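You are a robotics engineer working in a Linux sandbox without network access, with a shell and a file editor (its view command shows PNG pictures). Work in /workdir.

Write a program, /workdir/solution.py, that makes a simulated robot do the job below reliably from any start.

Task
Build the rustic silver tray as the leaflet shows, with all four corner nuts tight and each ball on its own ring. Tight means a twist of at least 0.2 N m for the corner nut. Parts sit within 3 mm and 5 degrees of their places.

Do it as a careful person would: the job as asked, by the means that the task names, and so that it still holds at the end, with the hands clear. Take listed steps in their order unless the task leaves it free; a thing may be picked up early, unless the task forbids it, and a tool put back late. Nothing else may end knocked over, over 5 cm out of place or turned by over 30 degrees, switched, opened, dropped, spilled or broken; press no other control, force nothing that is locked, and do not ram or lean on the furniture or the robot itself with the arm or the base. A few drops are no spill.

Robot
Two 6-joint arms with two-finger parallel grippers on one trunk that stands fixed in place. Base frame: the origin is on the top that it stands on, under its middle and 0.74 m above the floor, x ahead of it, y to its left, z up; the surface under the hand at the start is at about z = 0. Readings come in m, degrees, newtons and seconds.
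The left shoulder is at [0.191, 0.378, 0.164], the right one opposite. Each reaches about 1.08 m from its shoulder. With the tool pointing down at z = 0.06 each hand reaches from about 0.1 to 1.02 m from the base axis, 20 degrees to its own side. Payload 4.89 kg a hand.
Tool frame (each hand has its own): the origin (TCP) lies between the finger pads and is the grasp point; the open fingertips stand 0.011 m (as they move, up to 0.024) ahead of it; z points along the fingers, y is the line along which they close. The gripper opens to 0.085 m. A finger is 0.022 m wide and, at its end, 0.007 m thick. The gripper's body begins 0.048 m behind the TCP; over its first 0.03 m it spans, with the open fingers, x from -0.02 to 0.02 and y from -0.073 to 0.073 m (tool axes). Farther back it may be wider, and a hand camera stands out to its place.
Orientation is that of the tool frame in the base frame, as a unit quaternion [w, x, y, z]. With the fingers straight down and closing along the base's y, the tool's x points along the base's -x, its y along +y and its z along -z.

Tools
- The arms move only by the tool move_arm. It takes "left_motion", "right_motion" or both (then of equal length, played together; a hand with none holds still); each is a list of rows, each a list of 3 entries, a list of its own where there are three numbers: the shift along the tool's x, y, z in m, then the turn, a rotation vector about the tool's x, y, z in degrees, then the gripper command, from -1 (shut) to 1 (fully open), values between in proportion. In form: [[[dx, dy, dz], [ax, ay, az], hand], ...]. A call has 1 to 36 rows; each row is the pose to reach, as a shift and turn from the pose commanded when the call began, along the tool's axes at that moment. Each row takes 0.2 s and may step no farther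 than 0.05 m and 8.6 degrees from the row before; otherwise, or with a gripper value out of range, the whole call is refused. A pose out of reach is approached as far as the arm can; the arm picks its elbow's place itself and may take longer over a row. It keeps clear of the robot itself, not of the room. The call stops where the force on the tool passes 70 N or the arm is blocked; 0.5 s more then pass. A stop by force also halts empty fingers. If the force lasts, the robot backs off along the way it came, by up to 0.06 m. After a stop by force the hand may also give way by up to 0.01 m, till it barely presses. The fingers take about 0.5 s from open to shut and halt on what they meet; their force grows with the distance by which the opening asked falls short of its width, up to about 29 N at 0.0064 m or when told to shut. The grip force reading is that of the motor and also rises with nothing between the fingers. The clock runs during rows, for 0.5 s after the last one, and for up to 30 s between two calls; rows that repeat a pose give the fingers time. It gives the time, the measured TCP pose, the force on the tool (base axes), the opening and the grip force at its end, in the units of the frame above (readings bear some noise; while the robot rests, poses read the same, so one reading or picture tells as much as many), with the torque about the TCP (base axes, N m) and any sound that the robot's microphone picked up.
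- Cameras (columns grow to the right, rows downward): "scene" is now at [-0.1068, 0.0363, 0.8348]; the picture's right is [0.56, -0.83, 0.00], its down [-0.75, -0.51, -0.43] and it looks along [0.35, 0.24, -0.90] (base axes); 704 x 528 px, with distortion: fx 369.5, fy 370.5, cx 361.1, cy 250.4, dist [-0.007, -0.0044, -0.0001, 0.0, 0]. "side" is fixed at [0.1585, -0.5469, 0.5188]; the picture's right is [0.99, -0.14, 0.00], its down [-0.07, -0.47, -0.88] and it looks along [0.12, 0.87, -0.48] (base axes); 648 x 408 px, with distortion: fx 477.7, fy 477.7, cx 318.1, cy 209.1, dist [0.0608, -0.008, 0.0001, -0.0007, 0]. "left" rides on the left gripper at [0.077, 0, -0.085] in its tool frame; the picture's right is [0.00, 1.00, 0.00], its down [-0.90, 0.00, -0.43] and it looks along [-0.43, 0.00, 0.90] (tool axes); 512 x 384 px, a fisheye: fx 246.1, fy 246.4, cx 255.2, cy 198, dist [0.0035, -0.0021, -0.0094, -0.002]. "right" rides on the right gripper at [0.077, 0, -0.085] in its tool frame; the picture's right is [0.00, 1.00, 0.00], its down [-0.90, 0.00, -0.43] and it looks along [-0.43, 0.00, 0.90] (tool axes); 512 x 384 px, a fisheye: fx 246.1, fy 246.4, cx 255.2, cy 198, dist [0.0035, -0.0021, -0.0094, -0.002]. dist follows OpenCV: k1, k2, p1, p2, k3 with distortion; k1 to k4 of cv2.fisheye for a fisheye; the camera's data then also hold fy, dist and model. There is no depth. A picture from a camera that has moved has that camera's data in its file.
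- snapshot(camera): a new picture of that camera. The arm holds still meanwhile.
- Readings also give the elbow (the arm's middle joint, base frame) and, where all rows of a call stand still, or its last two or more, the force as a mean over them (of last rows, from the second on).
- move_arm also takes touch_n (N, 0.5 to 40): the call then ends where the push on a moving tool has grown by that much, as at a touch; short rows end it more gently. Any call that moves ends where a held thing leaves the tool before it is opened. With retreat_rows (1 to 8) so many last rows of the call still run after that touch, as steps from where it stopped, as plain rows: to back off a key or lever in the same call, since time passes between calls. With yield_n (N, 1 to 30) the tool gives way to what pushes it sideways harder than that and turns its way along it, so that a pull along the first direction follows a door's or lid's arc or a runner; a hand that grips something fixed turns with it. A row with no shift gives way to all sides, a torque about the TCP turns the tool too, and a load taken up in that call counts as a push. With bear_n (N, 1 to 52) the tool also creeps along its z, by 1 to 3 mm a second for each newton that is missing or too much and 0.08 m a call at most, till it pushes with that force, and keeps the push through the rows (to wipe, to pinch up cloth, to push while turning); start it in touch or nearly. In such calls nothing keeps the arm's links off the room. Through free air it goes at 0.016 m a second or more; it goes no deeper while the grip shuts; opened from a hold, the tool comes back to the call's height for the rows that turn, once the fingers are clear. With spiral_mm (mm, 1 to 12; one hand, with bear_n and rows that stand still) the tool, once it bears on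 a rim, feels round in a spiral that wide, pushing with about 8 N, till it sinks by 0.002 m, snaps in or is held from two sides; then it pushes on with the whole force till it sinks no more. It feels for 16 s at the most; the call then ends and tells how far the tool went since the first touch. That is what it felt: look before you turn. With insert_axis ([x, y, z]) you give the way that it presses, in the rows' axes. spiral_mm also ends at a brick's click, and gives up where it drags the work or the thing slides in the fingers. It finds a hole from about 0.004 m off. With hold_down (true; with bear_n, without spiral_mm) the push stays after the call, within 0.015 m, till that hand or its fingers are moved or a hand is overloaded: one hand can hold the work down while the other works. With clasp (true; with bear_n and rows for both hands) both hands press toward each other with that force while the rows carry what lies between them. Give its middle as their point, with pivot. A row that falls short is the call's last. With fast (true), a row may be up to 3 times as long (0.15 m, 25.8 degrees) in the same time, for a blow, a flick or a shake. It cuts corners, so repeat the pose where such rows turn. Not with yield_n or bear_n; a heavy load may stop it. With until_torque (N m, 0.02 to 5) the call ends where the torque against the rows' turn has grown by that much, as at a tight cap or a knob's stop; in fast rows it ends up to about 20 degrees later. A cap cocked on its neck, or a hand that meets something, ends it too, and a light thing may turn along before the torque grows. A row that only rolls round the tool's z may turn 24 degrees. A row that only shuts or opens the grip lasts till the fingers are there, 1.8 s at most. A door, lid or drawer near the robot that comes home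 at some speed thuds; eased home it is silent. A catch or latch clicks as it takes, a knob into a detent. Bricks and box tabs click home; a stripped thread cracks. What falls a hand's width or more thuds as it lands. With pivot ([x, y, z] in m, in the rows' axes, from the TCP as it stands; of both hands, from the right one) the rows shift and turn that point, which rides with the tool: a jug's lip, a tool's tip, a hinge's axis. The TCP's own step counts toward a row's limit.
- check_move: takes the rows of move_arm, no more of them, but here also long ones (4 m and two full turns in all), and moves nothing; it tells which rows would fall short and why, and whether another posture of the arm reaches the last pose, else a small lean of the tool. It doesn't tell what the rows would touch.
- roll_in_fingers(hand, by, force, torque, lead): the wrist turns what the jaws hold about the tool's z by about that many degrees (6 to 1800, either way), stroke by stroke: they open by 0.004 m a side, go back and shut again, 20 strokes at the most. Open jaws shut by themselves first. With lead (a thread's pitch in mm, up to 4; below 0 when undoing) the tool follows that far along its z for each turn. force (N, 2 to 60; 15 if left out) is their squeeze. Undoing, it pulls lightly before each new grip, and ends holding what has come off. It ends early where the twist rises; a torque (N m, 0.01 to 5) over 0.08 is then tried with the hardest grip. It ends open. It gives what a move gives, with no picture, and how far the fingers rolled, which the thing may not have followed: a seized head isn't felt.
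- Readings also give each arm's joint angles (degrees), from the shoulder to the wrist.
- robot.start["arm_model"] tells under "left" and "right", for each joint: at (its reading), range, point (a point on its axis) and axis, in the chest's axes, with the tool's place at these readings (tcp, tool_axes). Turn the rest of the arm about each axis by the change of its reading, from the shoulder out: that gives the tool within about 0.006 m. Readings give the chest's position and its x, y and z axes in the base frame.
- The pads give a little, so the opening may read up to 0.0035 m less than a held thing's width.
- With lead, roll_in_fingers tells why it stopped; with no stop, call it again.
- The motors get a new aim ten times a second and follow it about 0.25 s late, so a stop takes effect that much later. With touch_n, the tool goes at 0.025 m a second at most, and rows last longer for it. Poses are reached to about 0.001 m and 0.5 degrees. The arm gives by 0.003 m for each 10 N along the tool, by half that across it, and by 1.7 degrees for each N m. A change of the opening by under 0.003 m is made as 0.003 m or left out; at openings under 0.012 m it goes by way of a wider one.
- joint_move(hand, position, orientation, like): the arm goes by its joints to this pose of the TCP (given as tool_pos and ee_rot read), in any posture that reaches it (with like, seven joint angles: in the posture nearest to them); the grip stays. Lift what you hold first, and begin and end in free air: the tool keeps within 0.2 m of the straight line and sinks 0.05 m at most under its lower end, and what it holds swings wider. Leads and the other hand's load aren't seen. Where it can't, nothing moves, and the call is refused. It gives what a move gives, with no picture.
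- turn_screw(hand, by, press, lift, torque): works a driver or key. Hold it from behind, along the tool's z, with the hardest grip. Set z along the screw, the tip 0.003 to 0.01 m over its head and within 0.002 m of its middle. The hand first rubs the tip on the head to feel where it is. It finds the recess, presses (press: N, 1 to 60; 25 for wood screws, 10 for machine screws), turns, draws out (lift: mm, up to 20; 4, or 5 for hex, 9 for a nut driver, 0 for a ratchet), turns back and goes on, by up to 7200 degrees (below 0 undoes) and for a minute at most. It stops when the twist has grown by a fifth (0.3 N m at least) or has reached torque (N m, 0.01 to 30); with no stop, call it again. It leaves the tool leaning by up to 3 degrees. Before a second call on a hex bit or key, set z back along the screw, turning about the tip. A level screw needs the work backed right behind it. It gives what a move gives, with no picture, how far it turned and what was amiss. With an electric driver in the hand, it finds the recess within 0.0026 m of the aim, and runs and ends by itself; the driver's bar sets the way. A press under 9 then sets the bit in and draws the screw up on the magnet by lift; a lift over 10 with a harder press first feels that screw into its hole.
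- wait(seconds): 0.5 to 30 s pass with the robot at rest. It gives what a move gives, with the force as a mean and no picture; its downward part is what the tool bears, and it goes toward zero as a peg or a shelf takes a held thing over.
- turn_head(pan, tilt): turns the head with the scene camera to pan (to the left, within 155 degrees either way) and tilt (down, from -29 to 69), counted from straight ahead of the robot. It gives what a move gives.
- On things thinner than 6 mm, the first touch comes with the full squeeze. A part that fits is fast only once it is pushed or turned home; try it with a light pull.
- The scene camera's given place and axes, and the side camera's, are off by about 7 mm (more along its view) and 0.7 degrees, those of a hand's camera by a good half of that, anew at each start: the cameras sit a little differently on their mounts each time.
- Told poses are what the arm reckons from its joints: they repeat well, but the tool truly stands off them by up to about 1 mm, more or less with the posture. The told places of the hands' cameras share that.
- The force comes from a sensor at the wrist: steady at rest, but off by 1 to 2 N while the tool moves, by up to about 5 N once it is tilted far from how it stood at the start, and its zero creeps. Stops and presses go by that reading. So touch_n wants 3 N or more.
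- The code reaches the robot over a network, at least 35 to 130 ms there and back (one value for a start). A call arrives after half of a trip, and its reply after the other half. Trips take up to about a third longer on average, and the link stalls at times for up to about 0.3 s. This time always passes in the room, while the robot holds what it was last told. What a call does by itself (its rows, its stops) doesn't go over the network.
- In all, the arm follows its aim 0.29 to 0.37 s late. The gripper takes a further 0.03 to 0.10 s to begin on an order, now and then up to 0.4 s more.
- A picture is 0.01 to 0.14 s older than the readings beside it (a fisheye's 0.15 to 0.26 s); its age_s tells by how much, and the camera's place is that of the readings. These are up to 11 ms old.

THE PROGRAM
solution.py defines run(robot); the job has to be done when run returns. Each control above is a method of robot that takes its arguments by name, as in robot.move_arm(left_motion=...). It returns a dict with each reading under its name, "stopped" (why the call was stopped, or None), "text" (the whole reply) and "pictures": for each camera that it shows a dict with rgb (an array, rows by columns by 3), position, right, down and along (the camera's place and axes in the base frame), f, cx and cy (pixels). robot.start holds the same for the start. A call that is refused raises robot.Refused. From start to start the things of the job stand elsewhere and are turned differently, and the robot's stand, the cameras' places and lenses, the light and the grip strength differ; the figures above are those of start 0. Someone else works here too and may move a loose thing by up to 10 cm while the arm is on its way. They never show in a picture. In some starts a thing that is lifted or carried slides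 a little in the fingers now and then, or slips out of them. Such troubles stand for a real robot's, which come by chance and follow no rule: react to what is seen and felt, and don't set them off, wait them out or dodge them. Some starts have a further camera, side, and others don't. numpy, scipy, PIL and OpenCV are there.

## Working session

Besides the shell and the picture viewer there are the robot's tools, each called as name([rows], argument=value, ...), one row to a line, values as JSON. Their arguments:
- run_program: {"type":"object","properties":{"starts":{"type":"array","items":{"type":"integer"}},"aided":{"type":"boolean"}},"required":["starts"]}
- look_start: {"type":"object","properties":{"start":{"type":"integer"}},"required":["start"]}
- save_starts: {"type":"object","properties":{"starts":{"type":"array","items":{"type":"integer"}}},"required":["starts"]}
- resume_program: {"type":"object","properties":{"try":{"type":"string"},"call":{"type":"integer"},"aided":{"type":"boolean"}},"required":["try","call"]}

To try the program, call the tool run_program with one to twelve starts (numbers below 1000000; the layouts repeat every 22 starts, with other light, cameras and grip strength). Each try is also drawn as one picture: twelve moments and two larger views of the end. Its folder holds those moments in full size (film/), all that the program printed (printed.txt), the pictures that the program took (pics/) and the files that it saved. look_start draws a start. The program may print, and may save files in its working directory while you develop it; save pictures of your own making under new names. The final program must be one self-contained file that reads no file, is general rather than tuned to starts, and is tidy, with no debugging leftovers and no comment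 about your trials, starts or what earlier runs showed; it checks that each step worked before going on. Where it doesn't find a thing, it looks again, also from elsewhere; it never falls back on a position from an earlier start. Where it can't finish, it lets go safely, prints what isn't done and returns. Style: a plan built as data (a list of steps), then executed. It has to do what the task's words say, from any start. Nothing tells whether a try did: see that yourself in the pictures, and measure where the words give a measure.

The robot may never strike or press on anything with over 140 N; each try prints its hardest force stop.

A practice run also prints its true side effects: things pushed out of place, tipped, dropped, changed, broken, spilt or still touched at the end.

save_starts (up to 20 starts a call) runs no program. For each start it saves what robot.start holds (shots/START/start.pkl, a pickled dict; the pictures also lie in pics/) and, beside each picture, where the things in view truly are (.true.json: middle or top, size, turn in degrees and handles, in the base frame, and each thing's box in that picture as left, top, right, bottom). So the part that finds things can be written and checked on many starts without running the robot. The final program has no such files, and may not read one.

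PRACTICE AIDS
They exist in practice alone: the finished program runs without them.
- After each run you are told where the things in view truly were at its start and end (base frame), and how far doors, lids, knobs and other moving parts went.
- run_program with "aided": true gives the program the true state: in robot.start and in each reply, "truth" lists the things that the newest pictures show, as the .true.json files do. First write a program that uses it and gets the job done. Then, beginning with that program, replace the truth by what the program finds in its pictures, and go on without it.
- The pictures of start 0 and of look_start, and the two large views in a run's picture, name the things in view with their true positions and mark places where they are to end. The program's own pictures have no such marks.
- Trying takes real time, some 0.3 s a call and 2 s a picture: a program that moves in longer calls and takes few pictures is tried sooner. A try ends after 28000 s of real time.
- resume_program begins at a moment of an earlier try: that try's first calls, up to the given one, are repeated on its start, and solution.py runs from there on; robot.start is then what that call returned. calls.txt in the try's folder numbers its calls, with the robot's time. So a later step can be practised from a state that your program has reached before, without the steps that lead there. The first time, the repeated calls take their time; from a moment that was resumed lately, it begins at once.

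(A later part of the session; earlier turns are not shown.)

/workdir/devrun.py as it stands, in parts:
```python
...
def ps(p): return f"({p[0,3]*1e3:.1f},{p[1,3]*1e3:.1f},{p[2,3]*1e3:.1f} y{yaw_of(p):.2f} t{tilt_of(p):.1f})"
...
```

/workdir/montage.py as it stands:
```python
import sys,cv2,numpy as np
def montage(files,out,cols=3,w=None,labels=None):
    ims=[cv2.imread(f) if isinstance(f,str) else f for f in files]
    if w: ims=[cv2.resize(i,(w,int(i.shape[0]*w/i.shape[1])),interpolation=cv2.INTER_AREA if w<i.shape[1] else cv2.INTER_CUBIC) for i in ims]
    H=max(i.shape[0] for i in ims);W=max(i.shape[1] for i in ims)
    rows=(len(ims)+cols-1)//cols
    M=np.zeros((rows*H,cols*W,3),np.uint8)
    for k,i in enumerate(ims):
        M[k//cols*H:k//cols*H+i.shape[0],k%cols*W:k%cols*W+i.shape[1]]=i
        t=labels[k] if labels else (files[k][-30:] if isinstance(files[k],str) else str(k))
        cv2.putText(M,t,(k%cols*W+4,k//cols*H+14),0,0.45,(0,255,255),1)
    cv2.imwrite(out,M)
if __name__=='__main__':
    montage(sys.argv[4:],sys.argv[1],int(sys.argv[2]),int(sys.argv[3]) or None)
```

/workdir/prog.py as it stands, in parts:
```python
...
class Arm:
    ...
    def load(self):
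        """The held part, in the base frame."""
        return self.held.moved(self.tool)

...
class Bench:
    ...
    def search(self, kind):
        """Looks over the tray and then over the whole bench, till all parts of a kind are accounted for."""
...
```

```bash
cd /workdir; cat devrun.py; cat build.py; cat st.sh; cat ed.py; cat lg.sh
```

```text
"""dev wrapper: tracing, state snapshots for resume"""
import sys,pickle,glob,time,traceback,os
import prog as P
from prog import *
np.set_printoptions(precision=2,suppress=True,linewidth=200)
class Proxy:
    def __init__(s,r): s.r=r;s.n=0;s.start=r.start;s.Refused=r.Refused;s.truth=None
    def __getattr__(s,k):
        if k.startswith('__'): raise AttributeError(k)
        f=getattr(s.r,k)
        def g(*a,**kw):
            s.n+=1;r=f(*a,**kw)
            if k=='snapshot': s.truth=r.get('truth');s.truth=s.truth.get('things') if isinstance(s.truth,dict) else s.truth
            if k=='move_arm' and not {'until_torque','touch_n','bear_n'}&set(kw) and len(list(kw.values())[0])==1 and sys._getframe(2).f_code.co_name=='tighten': log('  twist',round(r[list(kw)[0][:-7]+'_moment'][2]-sys._getframe(2).f_locals['zero'],2))
            if 'sound' in r['text'] or 'hear' in r['text']: log('  SOUND',[l for l in r['text'].split('\n') if 'sound' in l or 'hear' in l])
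            if 'until_torque' in kw and r['stopped']: log('  torque stop',kw['until_torque'],r['stopped'][:60],r['left_moment'],r['right_moment'])
            elif r['stopped'] and 'as was asked' not in r['stopped']: log('  STOP',r['stopped'][:150])
            return r
        return g
    def __getstate__(s): return {'n':s.n}
LOG=[];RB=[type("N",(),{"n":0})];FITS=[];View.call=0
def log(*a): LOG.append(f'[{RB[0].n}] '+' '.join(map(str,a)))
def ps(p): return f"({p[0,3]*1e3:.1f},{p[1,3]*1e3:.1f},{p[2,3]*1e3:.1f} y{yaw_of(p):.2f} t{tilt_of(p):.1f})"
def tw(p): return untwist(p)*[1e3,1e3,1e3,1,1,1]
def truth(a):
    T=[t for t in (RB[0].truth or []) if 'centre' in t]
    c=apply(a.load().pose,[0,0,a.held.kind.height/2 if a.held.kind is not HANDLE else .022])
    t=min(T,key=lambda t:np.linalg.norm(t['centre']-c),default=None)
    if t is None or np.linalg.norm(t['centre']-c)>.03: return ''
    return 'TRUE-est %s tilt %s'%(np.round((t['centre']-c)@a.tool[:3,:3]*1e3,1),t.get('tilt'))
def wrapm(cls,name,fn):
    old=getattr(cls,name)
    def new(self,*a,**k):
        r=old(self,*a,**k);fn(self,r,*a,**k);return r
    setattr(cls,name,new)
def looked(s,v): v.call=RB[0].n
wrapm(Arm,'look',looked)
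_fit=P.fit
def fit2(thing,views,spread,*a,**k):
    r=_fit(thing,views,spread,*a,**k)
    if sys._getframe(1).f_code.co_name not in('detect','detect_anywhere') and sys._getframe(3).f_code.co_name!='detect_anywhere':
        for v in views: FITS.append((v.call,v.mount.copy(),v.tool,np.packbits(v.clear),r.kind.name,r.pose,r.score,[(m.kind.name,m.pose) for m in r.marks],sys._getframe(1).f_code.co_name))
    return r
P.fit=fit2
wrapm(Bench,'survey',lambda s,r:log('survey back %.3f'%s.back,np.round(s.ends,2),ps(s.tray.pose),'\n'+'\n'.join(f'   {k.name}: '+' '.join(f'{ps(t.pose)}{t.score:.2f}' for t in s.loose if t.kind is k) for k in KIT)))
wrapm(Bench,'calibrate',lambda s,r,a:log('calib',a.hand,a.mount*[1e3,1e3,1e3,1,1,1],ps(s.tray.pose),'%.2f'%s.tray.score))
wrapm(Bench,'track',lambda s,r,v,*a:log('  track',r,len(v),ps(s.tray.pose),'%.2f'%s.tray.score))
wrapm(Bench,'note',lambda s,r,*a:s.free_map is not None and log('  note',' '.join(f'{t.kind.name}{ps(t.pose)}{t.score:.2f}' for t in r)))
wrapm(Builder,'sighted',lambda s,r,*a:log('  sighted',r,'z %.1f'%(FITS[-1][5][2,3]*1e3),'t%.1f'%tilt_of(FITS[-1][5]),'%.2f'%FITS[-1][6]))
wrapm(Bench,'find_tray',lambda s,r,a:log('  find_tray',ps(s.tray.pose),'%.2f'%s.tray.score))
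wrapm(Builder,'nest',lambda s,r,a,p:log('  nest',r,'%.1f'%(s.above(a,p)*1e3)))
wrapm(Builder,'regain_nut',lambda s,r:log('  regain',r))
_tr=Arm.travel
def trv(s,g,h=.2):
    if s.held: log('  carry',h)
    _tr(s,g,h)
Arm.travel=trv
wrapm(Builder,'floor_path',lambda s,r:log('path',len(r),ps(r[0]),ps(r[-1]),'strain %.2f -> %.2f'%(s.post_strain(r[0]),s.post_strain(r[-1]))))
wrapm(Builder,'choose',lambda s,r,k,p:log('choose',k.name,r[0].arm.hand,'cost %.2f'%r[0].cost,ps(r[0].thing.pose),'tool',ps(r[0].taking()),'->' if r[1] else 'RELAY '+r[0].thing.kind.name,ps(r[0].goal@r[0].grip)))
wrapm(Builder,'examine',lambda s,r,ro:log('  examine',r,ps(ro.thing.pose),'%.2f'%ro.thing.score))
wrapm(Builder,'inspect',lambda s,r,a:log('  held',tw(a.held.pose@turn(x=180)),'%.2f'%a.held.score,'gap',a.gap,truth(a)))
wrapm(Builder,'press_home',lambda s,r,a,p,w:log('  pressed',r,'%.1f'%(s.above(a,p)*1e3),'misfit %.2f'%(1e3*_mis(a.load(),s.tray.pose@p))))
wrapm(Arm,'lower',lambda s,r,g,*a:r and log('  touch',ps(s.tool),'dz %.1f'%(1e3*(s.tool[2,3]-g[2,3]))))
def hz(a): return 'held z %.1f'%(1e3*(a.tool@a.held.pose)[2,3]) if a.held else ''
def ft(a): return f"grip {a.readings[a.hand+'_gripper_force']} F{np.array(a.readings[a.hand+'_wrist_force'])} M{np.array(a.readings[a.hand+'_moment'])} gap {a.gap}"
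wrapm(Arm,'feel_round',lambda s,r,*a:log('  bear',hz(s),ft(s)))
wrapm(Builder,'slip_on',lambda s,r,a,p:log('  slip_on',r,hz(a),ft(a)))
wrapm(Builder,'screw',lambda s,r,a,p:log('  screwed',hz(a),ft(a)))
_mis=P.misfit
def mis(t,p):
    r=_mis(t,p)
    if sys._getframe(1).f_code.co_name in('line_up','confirm','sighted'): log('  misfit %.2f'%(r*1e3),sys._getframe(1).f_code.co_name,'%.2f'%t.score,tw(inverse(p)@t.pose))
    return r
P.misfit=mis
KINDS={k.name:k for k in [*vars(P).values(),*TOPPLED.values()] if isinstance(k,Kind)}
P.Kind.__reduce__=lambda k:(kind_named,(k.name,))
def kind_named(n): return KINDS[n]
def go(robot,resume=None,stop=None,hook=None):
    rb=RB[0]=Proxy(robot);plan=make_plan();first=0
    said=[]
    def say(*a):
        log('##',*a)
        if ': ' in a[0]:
            print(rb.n,a[0][:70]);said.append(a[0])
            if said.count(a[0])>=3 and 'slipped' not in a[0]: raise SystemError('repeated trouble')
    P.print=say
    if resume:
        first=resume[1];b=pickle.load(open(glob.glob(f'/workdir/runs/{resume[0]}*/state{first}.pkl')[0],'rb'));rb.n=b.arms[0].robot.n
        for a in b.arms: a.robot=rb
        b.arms[0].readings.update({k:v for k,v in robot.start.items() if k in b.arms[0].readings})
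    else: b=Builder(rb)
    t0=time.time()
    try:
        if hook: hook(b)
        for i,st in list(enumerate(plan))[first:stop]:
            log('== step',i,st.title,'clock',b.arms[0].readings['clock'],'real %.0f'%(time.time()-t0))
            if not carry_out(b,st): print('FAILED at',i,st.title);break
            b.arms[0].readings.pop('pictures',None)
            pickle.dump(b,open(f'state{i+1}.pkl','wb'))
    except SystemError as e: print(e)
    except Exception: print(traceback.format_exc()[-1500:])
    finally:
        print('real %.0f'%(time.time()-t0));open('log.txt','w').write('\n'.join(LOG));pickle.dump(FITS,open('fits.pkl','wb'))
import glob,sys
txt=''.join(open(f).read() for f in sorted(glob.glob('/workdir/src/[0-9]_*.py')))
open('/workdir/prog.py','w').write(txt)
if len(sys.argv)>1: open('/workdir/solution.py','w').write(txt)
#!/bin/bash
# st.sh "args of devrun.go"
cd /workdir; python3 build.py
printf 'import sys; sys.path.insert(0,"/workdir")\nimport devrun\ndef run(robot): devrun.go(robot,%s)\n' "$1" > solution.py
def sub(f,a,b):
    s=open('/workdir/src/'+f).read();assert s.count(a)==1,(f,a,s.count(a));open('/workdir/src/'+f,'w').write(s.replace(a,b))
def between(f,a,b,new):
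    """replace from the start of a up to (not including) b"""
    s=open('/workdir/src/'+f).read();assert s.count(a)==1,(f,a,s.count(a));i=s.index(a);j=s.index(b,i+1) if b else len(s);open('/workdir/src/'+f,'w').write(s[:i]+new+s[j:])
#!/bin/bash
# lg.sh RUN [from-regex]
sed -n "/${2:-.}/,\$p" /workdir/runs/$1*/log.txt | grep -v "track True" | sed 's/stopped in row.*(\(left\|right\) hand)[^[]*//; s/stopped in row [0-9]* //' | cut -c1-${3:-165}
```

resume_program(try="030_start9", call=58, aided=true)

```text
start 9: the program ran to its end; ended at 243 s after 35 calls; force stops 0; side effects: none; picture: runs/031_start9/film.png
truly, at the start (base frame, m): plank floor middle [0.306, 0.329, 0.035], turned -83.0 degrees; long slat middle [0.318, 0.53, 0.014], turned 0.0 degrees; long slat middle [0.318, 0.576, 0.014], turned 0.0 degrees; long slat middle [0.318, 0.622, 0.014], turned 0.0 degrees; long slat middle [0.318, 0.668, 0.014], turned 0.0 degrees; short slat middle [0.303, 0.714, 0.014], turned 0.0 degrees; short slat middle [0.303, 0.76, 0.014], turned 0.0 degrees; tray handle middle [0.303, 0.132, 0.03], turned 0.0 degrees; tray handle middle [0.303, 0.082, 0.03], turned 0.0 degrees; ball ring middle [0.226, -0.029, 0.016], turned -90.0 degrees; white plastered ball middle [0.208, -0.093, 0.033], turned -90.0 degrees; ball ring middle [0.299, -0.029, 0.016], turned -90.0 degrees; large silver ball middle [0.281, -0.093, 0.039], turned -90.0 degrees; ball ring middle [0.372, -0.029, 0.016], turned -90.0 degrees; small silver ball middle [0.354, -0.093, 0.029], turned -90.0 degrees; ball ring middle [0.445, -0.029, 0.016], turned -90.0 degrees
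truly, at the end (base frame, m): plank floor middle [0.381, 0.338, 0.035], turned -91.0 degrees; long slat middle [0.318, 0.53, 0.014], turned 0.0 degrees; long slat middle [0.318, 0.576, 0.014], turned 0.0 degrees; long slat middle [0.318, 0.622, 0.014], turned 0.0 degrees; long slat middle [0.318, 0.668, 0.014], turned 0.0 degrees; short slat middle [0.283, 0.696, 0.014], turned 2.0 degrees; short slat middle [0.257, 0.75, 0.014], turned -1.0 degrees; tray handle middle [0.303, 0.132, 0.03], turned 0.0 degrees; tray handle middle [0.303, 0.082, 0.03], turned 0.0 degrees; ball ring middle [0.226, -0.029, 0.016], turned -90.0 degrees; white plastered ball middle [0.208, -0.093, 0.033], turned -90.0 degrees; ball ring middle [0.299, -0.029, 0.016], turned -90.0 degrees; large silver ball middle [0.281, -0.093, 0.039], turned -90.0 degrees; ball ring middle [0.372, -0.029, 0.016], turned -90.0 degrees; small silver ball middle [0.354, -0.093, 0.029], turned -90.0 degrees; ball ring middle [0.445, -0.029, 0.016], turned -90.0 degrees
2 (0, 0.02) grip 29.3 F[ 0.5  0.8 -0.4] M[-0.1   0.05  0.  ] gap 0.0 (302.9,780.0,41.6 y0.11 t0.1)
   moved [  0. -46.   0.] (None, 0) (None, 0)
4 (0, -0.02) grip 28.1 F[0.4 2.7 3.3] M[-0.16 -0.04 -0.02] gap 0.0 (303.2,694.0,43.7 y-0.00 t0.0)
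   moved [  0. -19.   0.] (None, 0) (None, 0)
8 (0, 0.02) grip 27.9 F[-0.3 -2.   5.4] M[-0.16  0.    0.01] gap 0.0 (302.7,714.5,43.7 y0.00 t0.4)
   moved [ 0. 20.  0.] (None, 0) (None, 0)
4 (-0.02, 0) grip 27.6 F[2.1 0.9 5.1] M[-0.1  -0.04 -0.01] gap 0.0 (283.6,716.2,43.9 y0.00 t0.5)
   moved [-19.   0.   0.] (None, 0) (None, 0)
4 (0, -0.02) grip 28.1 F[0.6 4.3 5.2] M[-0.24  0.04  0.  ] gap 0.0 (284.2,696.2,43.9 y89.84 t0.1)
   moved [ -1. -19.   0.] (None, 0) (None, 0)
real 35
```

```bash
cd /workdir
python3 - <<'E'
import re,glob,collections
import numpy as np
d=collections.defaultdict(list);ex=collections.defaultdict(list)
for f in glob.glob('runs/030_*/log.txt'):
    kind=None;first=False
    for l in open(f):
        m=re.search(r'choose (.*?) (left|right) cost',l)
        if m: kind=m.group(1);first=True
        m=re.search(r'examine (True|False) \(.*\) ([\d.]+)',l)
        if m: ex[kind].append(float(m.group(2)))
        m=re.search(r'held \[.*\] ([\d.]+) gap',l)
        if m and first: d[kind].append(float(m.group(1)));first=False
for k in d: print(k,len(d[k]),'held',np.sort(d[k])[:6],np.median(d[k]),'| exam',np.sort(ex[k])[:5],np.median(ex[k]))
E
```

```text
long slat 44 held [0.   0.   0.   0.21 0.22 0.85] 0.93 | exam [0.55 0.56 0.58 0.58 0.6 ] 0.925
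short slat 19 held [0.   0.6  0.64 0.69 0.75 0.82] 0.88 | exam [0.63 0.72 0.76 0.8  0.84] 0.91
handle 18 held [0.68 0.7  0.7  0.71 0.75 0.75] 0.775 | exam [0.75 0.75 0.75 0.78 0.78] 0.79
cap nut 38 held [0.46 0.49 0.51 0.54 0.55 0.56] 0.605 | exam [0.39 0.39 0.43 0.46 0.47] 0.59
ring 32 held [0.57 0.6  0.6  0.61 0.62 0.62] 0.64 | exam [0.7  0.71 0.72 0.73 0.73] 0.785
white ball 9 held [0.7  0.78 0.81 0.85 0.87 0.9 ] 0.87 | exam [0.62 0.95 0.96 0.97 0.97] 0.97
large silver ball 7 held [0.69 0.72 0.76 0.77 0.8  0.82] 0.77 | exam [0.88 0.9  0.9  0.9  0.94] 0.9
small silver ball 9 held [0.74 0.75 0.76 0.76 0.78 0.78] 0.78 | exam [0.88 0.89 0.89 0.91 0.91] 0.91
gold ball 7 held [0.88 0.88 0.89 0.9  0.91 0.91] 0.9 | exam [0.89 0.91 0.91 0.92 0.92] 0.93
```

```bash
cd /workdir; grep -n -B6 -A6 "held \[.*\] 0.00 gap" runs/030_*/log.txt | grep -v "track True" | cut -c1-200 | head -90
```

```text
runs/030_start1/log.txt-109-[195] ## done: layer 2: short slat 2
runs/030_start1/log.txt-110-[195] == step 6 layer 3: long slat 1 clock 477.6 real 448
runs/030_start1/log.txt-111-[195] choose long slat left cost 8.81 (311.2,640.1,8.7 y0.17 t8.8) tool (266.2,636.5,42.6 y0.16 t4.4) RELAY long slat on its side (362.3,544.9,37.3 y179.95 t45.0)
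runs/030_start1/log.txt-112-[199]   examine False (311.2,636.8,7.7 y0.13 t0.4) 0.84
runs/030_start1/log.txt-113-[199] choose long slat left cost 8.67 (311.2,636.8,7.7 y0.13 t0.4) tool (266.0,636.7,41.4 y0.13 t0.4) RELAY long slat on its side (362.3,544.9,37.3 y179.95 t45.0)
runs/030_start1/log.txt-114-[203]   examine True (311.2,637.1,8.8 y0.19 t0.9) 0.85
runs/030_start1/log.txt:115:[209]   held [-45.     0.    34.29   0.    -0.    -0.  ] 0.00 gap 0.012 TRUE-est [-1.  -0.2  0.9] tilt 90
runs/030_start1/log.txt-116-[209]   carry 0.13
runs/030_start1/log.txt-117-[211]   touch (362.5,544.9,38.3 y-178.71 t45.3) dz 6.8
runs/030_start1/log.txt-118-[218]   note long slat(315.8,533.2,8.7 y2.13 t0.3)0.97 long slat(317.1,666.6,9.3 y-0.02 t0.1)0.94
runs/030_start1/log.txt-119-[218] choose long slat left cost 1.45 (317.1,666.6,9.3 y-0.02 t0.1) tool (287.2,666.6,35.1 y-0.02 t0.1) -> (458.1,364.5,61.7 y-89.59 t0.0)
runs/030_start1/log.txt-120-[222]   examine True (317.2,667.7,8.9 y-0.07 t2.0) 0.97
runs/030_start1/log.txt-121-[227]   held [-29.81  -0.3   25.59  -0.     0.    -0.03] 0.92 gap 0.022 TRUE-est [-1.2  1.   0.9] tilt 0
--
runs/030_start4/log.txt-115-[195]   misfit 0.92 sighted 0.66 [-0.38 -0.82  0.43  0.   -0.07 -0.01]
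runs/030_start4/log.txt-116-[195]   sighted True z 24.4 t0.1 0.66
runs/030_start4/log.txt-117-[195] ## done: layer 2: short slat 1
runs/030_start4/log.txt-118-[195] == step 5 layer 2: short slat 2 clock 532.9 real 448
runs/030_start4/log.txt-119-[195] choose short slat left cost 5.33 (303.3,681.0,10.2 y-2.74 t2.0) tool (303.0,681.8,44.3 y-2.74 t1.1) RELAY short slat on its side (303.8,774.8,37.0 y179.97 t45.0)
runs/030_start4/log.txt-120-[199]   examine True (303.1,681.8,8.5 y-2.72 t0.7) 0.88
runs/030_start4/log.txt:121:[204]   held [ 0.    0.   33.65  0.    0.   -0.  ] 0.00 gap 0.012 TRUE-est [ 1.4 -0.   0.7] tilt 90
runs/030_start4/log.txt-122-[204]   carry 0.13
runs/030_start4/log.txt-123-[205]   STOP stopped in row 24 (left hand): the held thing left the tool; the commanded pose is now the measured one
runs/030_start4/log.txt-124-[205] ## layer 2: short slat 2: the left arm did not get to [0.3  0.78 0.07]: stopped in row 24 (left hand): the held thing left the tool; the commanded pose is now the mea
runs/030_start4/log.txt-125-[210]   note short slat(283.2,698.1,8.6 y-16.78 t0.9)0.93
runs/030_start4/log.txt-126-[211] choose short slat left cost 1.04 (283.2,698.1,8.6 y-16.78 t0.9) tool (283.2,697.8,34.3 y-16.78 t0.4) -> (353.5,203.0,49.7 y-7.88 t0.0)
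runs/030_start4/log.txt-127-[215]   examine True (283.0,698.0,8.5 y-16.90 t0.2) 0.94
--
runs/030_start9/log.txt-127-[283]   examine False (380.4,389.0,18.2 y79.12 t3.9) 0.66
runs/030_start9/log.txt-128-[283] ## layer 1: long slat 2: the long slat is never where it was last seen
runs/030_start9/log.txt-130-[289]   sighted False z 1.3 t0.4 0.29
runs/030_start9/log.txt-131-[289] choose long slat right cost 6.76 (380.4,389.0,18.2 y79.12 t3.9) tool (378.9,388.9,52.2 y79.15 t2.0) RELAY long slat on its side (320.0,-191.3,28.3 y-0.00 t45.0)
runs/030_start9/log.txt-132-[296]   examine True (379.6,388.6,17.7 y79.01 t1.2) 0.72
runs/030_start9/log.txt:133:[301]   held [ 0.  0. 34. -0.  0.  0.] 0.00 gap 0.012 TRUE-est [ 0.7  0.1 -0.1] tilt 90
runs/030_start9/log.txt-134-[301]   carry 0.13
runs/030_start9/log.txt-135-[310]   note long slat on its side(320.1,-167.6,2.0 y0.21 t9.1)0.69
runs/030_start9/log.txt-136-[310] choose long slat left cost 5.74 (320.1,-167.6,2.0 y0.21 t9.1) tool (365.2,-163.8,35.8 y-179.79 t4.6) RELAY long slat on its side (363.1,547.4,37.3 y-179.92 t45.0)
runs/030_start9/log.txt-137-[317]   examine False (320.9,-163.1,1.7 y0.27 t0.4) 0.77
runs/030_start9/log.txt-138-[317] choose long slat left cost 5.72 (320.9,-163.1,1.7 y0.27 t0.4) tool (365.9,-163.1,35.8 y-179.73 t0.2) RELAY long slat on its side (363.1,547.4,37.3 y-179.92 t45.0)
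runs/030_start9/log.txt-139-[321]   examine True (321.0,-162.7,1.3 y0.25 t2.3) 0.74
runs/030_start9/log.txt:140:[326]   held [-45.     0.    33.88  -0.    -0.    -0.  ] 0.00 gap 0.012 TRUE-est [0.3 0.6 0.9] tilt 89
runs/030_start9/log.txt-141-[326]   carry 0.2
runs/030_start9/log.txt-142-[329]   touch (362.8,547.7,36.8 y-179.55 t45.0) dz 5.6
runs/030_start9/log.txt-143-[336]   note long slat(318.1,540.8,9.0 y1.19 t0.3)0.95 long slat(317.9,668.9,9.2 y0.10 t0.8)0.95 long slat(292.3,639.7,9.3 y0.44 t0.7)0.94
runs/030_start9/log.txt-144-[336] choose long slat left cost 1.56 (318.1,540.8,9.0 y1.19 t0.3) tool (318.1,540.7,34.7 y1.19 t0.1) -> (306.3,340.8,37.7 y-91.17 t0.0)
runs/030_start9/log.txt-145-[344]   note long slat(318.1,540.9,8.8 y1.19 t0.3)0.95 long slat(317.8,669.1,9.1 y0.07 t0.9)0.95 long slat(292.2,640.0,9.1 y0.41 t1.1)0.94
runs/030_start9/log.txt-146-[344]   examine False (318.1,540.8,9.0 y1.19 t0.3) 0.95
```

```bash
cd /workdir; sed -n '143,175p' runs/030_start9/log.txt | cut -c1-220; python3 - <<'E'
import pickle,numpy as np
import devrun
from devrun import *
F=pickle.load(open('runs/030_start9/fits.pkl','rb'))
for f in F:
    if 336<f[0]<341: print(f[0],f[4],ps(f[5]),'%.2f'%f[6],f[8])
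E
cat off.py | head -60
```

```text
[336]   note long slat(318.1,540.8,9.0 y1.19 t0.3)0.95 long slat(317.9,668.9,9.2 y0.10 t0.8)0.95 long slat(292.3,639.7,9.3 y0.44 t0.7)0.94
[336] choose long slat left cost 1.56 (318.1,540.8,9.0 y1.19 t0.3) tool (318.1,540.7,34.7 y1.19 t0.1) -> (306.3,340.8,37.7 y-91.17 t0.0)
[344]   note long slat(318.1,540.9,8.8 y1.19 t0.3)0.95 long slat(317.8,669.1,9.1 y0.07 t0.9)0.95 long slat(292.2,640.0,9.1 y0.41 t1.1)0.94
[344]   examine False (318.1,540.8,9.0 y1.19 t0.3) 0.95
[344] choose long slat left cost 1.56 (318.1,540.9,8.8 y1.19 t0.3) tool (318.1,540.8,34.5 y1.19 t0.2) -> (306.3,340.8,37.7 y-91.17 t0.0)
[352]   note long slat(318.0,541.0,8.2 y1.17 t0.4)0.94 long slat(317.6,669.7,8.3 y0.02 t1.3)0.94 long slat(292.1,640.4,8.4 y0.39 t1.4)0.94
[352]   examine False (318.1,540.9,8.8 y1.19 t0.3) 0.95
[352] choose long slat left cost 1.56 (318.0,541.0,8.2 y1.17 t0.4) tool (317.9,540.9,33.9 y1.17 t0.3) -> (306.3,340.8,37.7 y-91.17 t0.0)
[360]   note long slat(318.1,540.8,8.4 y1.19 t0.2)0.94 long slat(292.1,640.1,8.5 y0.42 t1.2)0.94 long slat(317.7,669.3,8.6 y0.07 t1.1)0.93
[360]   examine False (318.0,541.0,8.2 y1.17 t0.4) 0.94
[360] choose long slat left cost 1.56 (318.1,540.8,8.4 y1.19 t0.2) tool (318.1,540.7,34.1 y1.19 t0.1) -> (306.3,340.8,37.7 y-91.17 t0.0)
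[368]   note long slat(318.1,540.8,8.4 y1.18 t0.1)0.95 long slat(317.8,669.4,8.4 y0.06 t1.1)0.93 long slat(292.2,640.2,8.4 y0.41 t1.4)0.93
[368]   examine False (318.1,540.8,8.4 y1.19 t0.2) 0.94
[368] choose long slat left cost 1.56 (318.1,540.8,8.4 y1.18 t0.1) tool (318.0,540.8,34.2 y1.18 t0.1) -> (306.3,340.8,37.7 y-91.17 t0.0)
[376]   note long slat(318.1,540.8,8.6 y1.20 t0.2)0.94 long slat(317.8,669.2,8.8 y0.10 t1.1)0.94 long slat(292.3,640.0,8.8 y0.45 t1.2)0.92
[376]   examine False (318.1,540.8,8.4 y1.18 t0.1) 0.95
[376] ## layer 1: long slat 2: the long slat is never where it was last seen
338 long slat (317.8,541.5,9.3 y1.17 t2.1) 0.48 best_fit
340 long slat (317.8,541.5,9.3 y1.17 t2.1) 0.48 best_fit
338 long slat (317.7,541.0,9.0 y1.18 t0.2) 0.48 best_fit
340 long slat (317.7,541.0,9.0 y1.18 t0.2) 0.48 best_fit
338 long slat (317.8,541.6,9.3 y1.17 t3.0) 0.48 best_fit
340 long slat (317.8,541.6,9.3 y1.17 t3.0) 0.48 best_fit
"""offline helpers"""
import json,glob,cv2,numpy as np
from prog import *
import prog as P
from dev import loadpic
from montage import montage
np.set_printoptions(precision=2,suppress=True,linewidth=200)
c,s=np.cos(np.radians(25.57)),np.sin(np.radians(25.57))
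CAM=np.eye(4);CAM[:3,:3]=np.array([[0,1,0],[-c,0,-s],[-s,0,c]]).T;CAM[:3,3]=[.077,0,-.085]
def mkview(f,gap=0.085,mount=None):
    p=loadpic(f);T=np.eye(4);T[:3,:3]=np.array([p['right'],p['down'],p['along']]).T;T[:3,3]=p['position']
    return View(p,T@inverse(CAM),gap,np.zeros(6) if mount is None else mount)
def pics(run): return [f for f in sorted(glob.glob(f'runs/{run}/pics/*.png'),key=lambda f:int(f.split('/')[-1].split('_')[0])) if '/000_' not in f]
def draw(v,things,k=2,mask=True,label=True):
    im=cv2.resize(v.lens['rgb'][...,::-1],None,fx=k,fy=k,interpolation=cv2.INTER_CUBIC)
    if mask:
        cs,_=cv2.findContours(cv2.resize(v.clear,None,fx=k,fy=k,interpolation=0),cv2.RETR_LIST,cv2.CHAIN_APPROX_SIMPLE);cv2.drawContours(im,cs,-1,(255,128,0),1)
    for t in things:
        for p,_,_ in v.outline(t):
            for u in (v.project(apply(t.pose,p))+.5)*k-.5: cv2.circle(im,(int(round(u[0])),int(round(u[1]))),1 if k>2 else 0,(0,0,255),-1)
        u=v.project(t.pose[:3,3])*k
        if label: cv2.putText(im,f'{t.kind.name[:5]} {t.score:.2f}',(int(u[0])-25,int(u[1])),0,0.4,(0,255,0),1)
    return im
ALL=[FLOOR,LONG_SLAT,SHORT_SLAT,HANDLE,NUT,RING,WHITE_BALL,LARGE_BALL,SMALL_BALL,GOLD_BALL]
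```

```bash
cd /workdir; python3 vv.py 2 760 30.9:338 30.9:340; cat vv.py
```

```text
"""vv.py cols width RUN:call[:crop] ... draws logged fits (crop = x0,y0,x1,y1); suffix r on call = raw"""
import sys,pickle
from off import *
import devrun
def picfile(run,call):
    sn=[int(l.split()[0]) for l in open(run+'/calls.txt') if 'snapshot' in l];fs=pics(run[5:])
    return dict(zip(sn[::-1],fs[::-1]))[call]
def load(run,call):
    F=pickle.load(open(run+'/fits.pkl','rb'))
    fs=[f for f in F if f[0]==call]
    p=loadpic(picfile(run,call))
    if not fs: return mkview(picfile(run,call)),[]
    v=View(p,fs[-1][2],0.022,fs[-1][1]);v.clear=np.unpackbits(fs[-1][3])[:v.clear.size].reshape(v.clear.shape)
    K=devrun.KINDS;th={}
    for f in fs: th.setdefault((f[4],f[8]),Thing(K[f[4]],f[5],f[6],tuple(Thing(K[n],q) for n,q in f[7])))
    return v,list(th.values())
def rundir(s):
    a,b=s.split('.');return f'runs/{int(a):03d}_start{b}'
if __name__=='__main__':
    ims=[];lab=[]
    for a in sys.argv[3:]:
        a=a.split(':');raw=a[1].endswith('r');v,th=load(rundir(a[0]),int(a[1].rstrip('r')))
        crop=eval(a[2]) if len(a)>2 else None;k=4 if crop else 2
        im=draw(v,[] if raw else th,k,mask=not raw)
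        if crop: im=im[crop[1]*k:crop[3]*k,crop[0]*k:crop[2]*k]
        ims.append(im);lab.append(a[0]+':'+a[1])
    montage(ims,'v/m1.png',int(sys.argv[1]),int(sys.argv[2]),lab)
```

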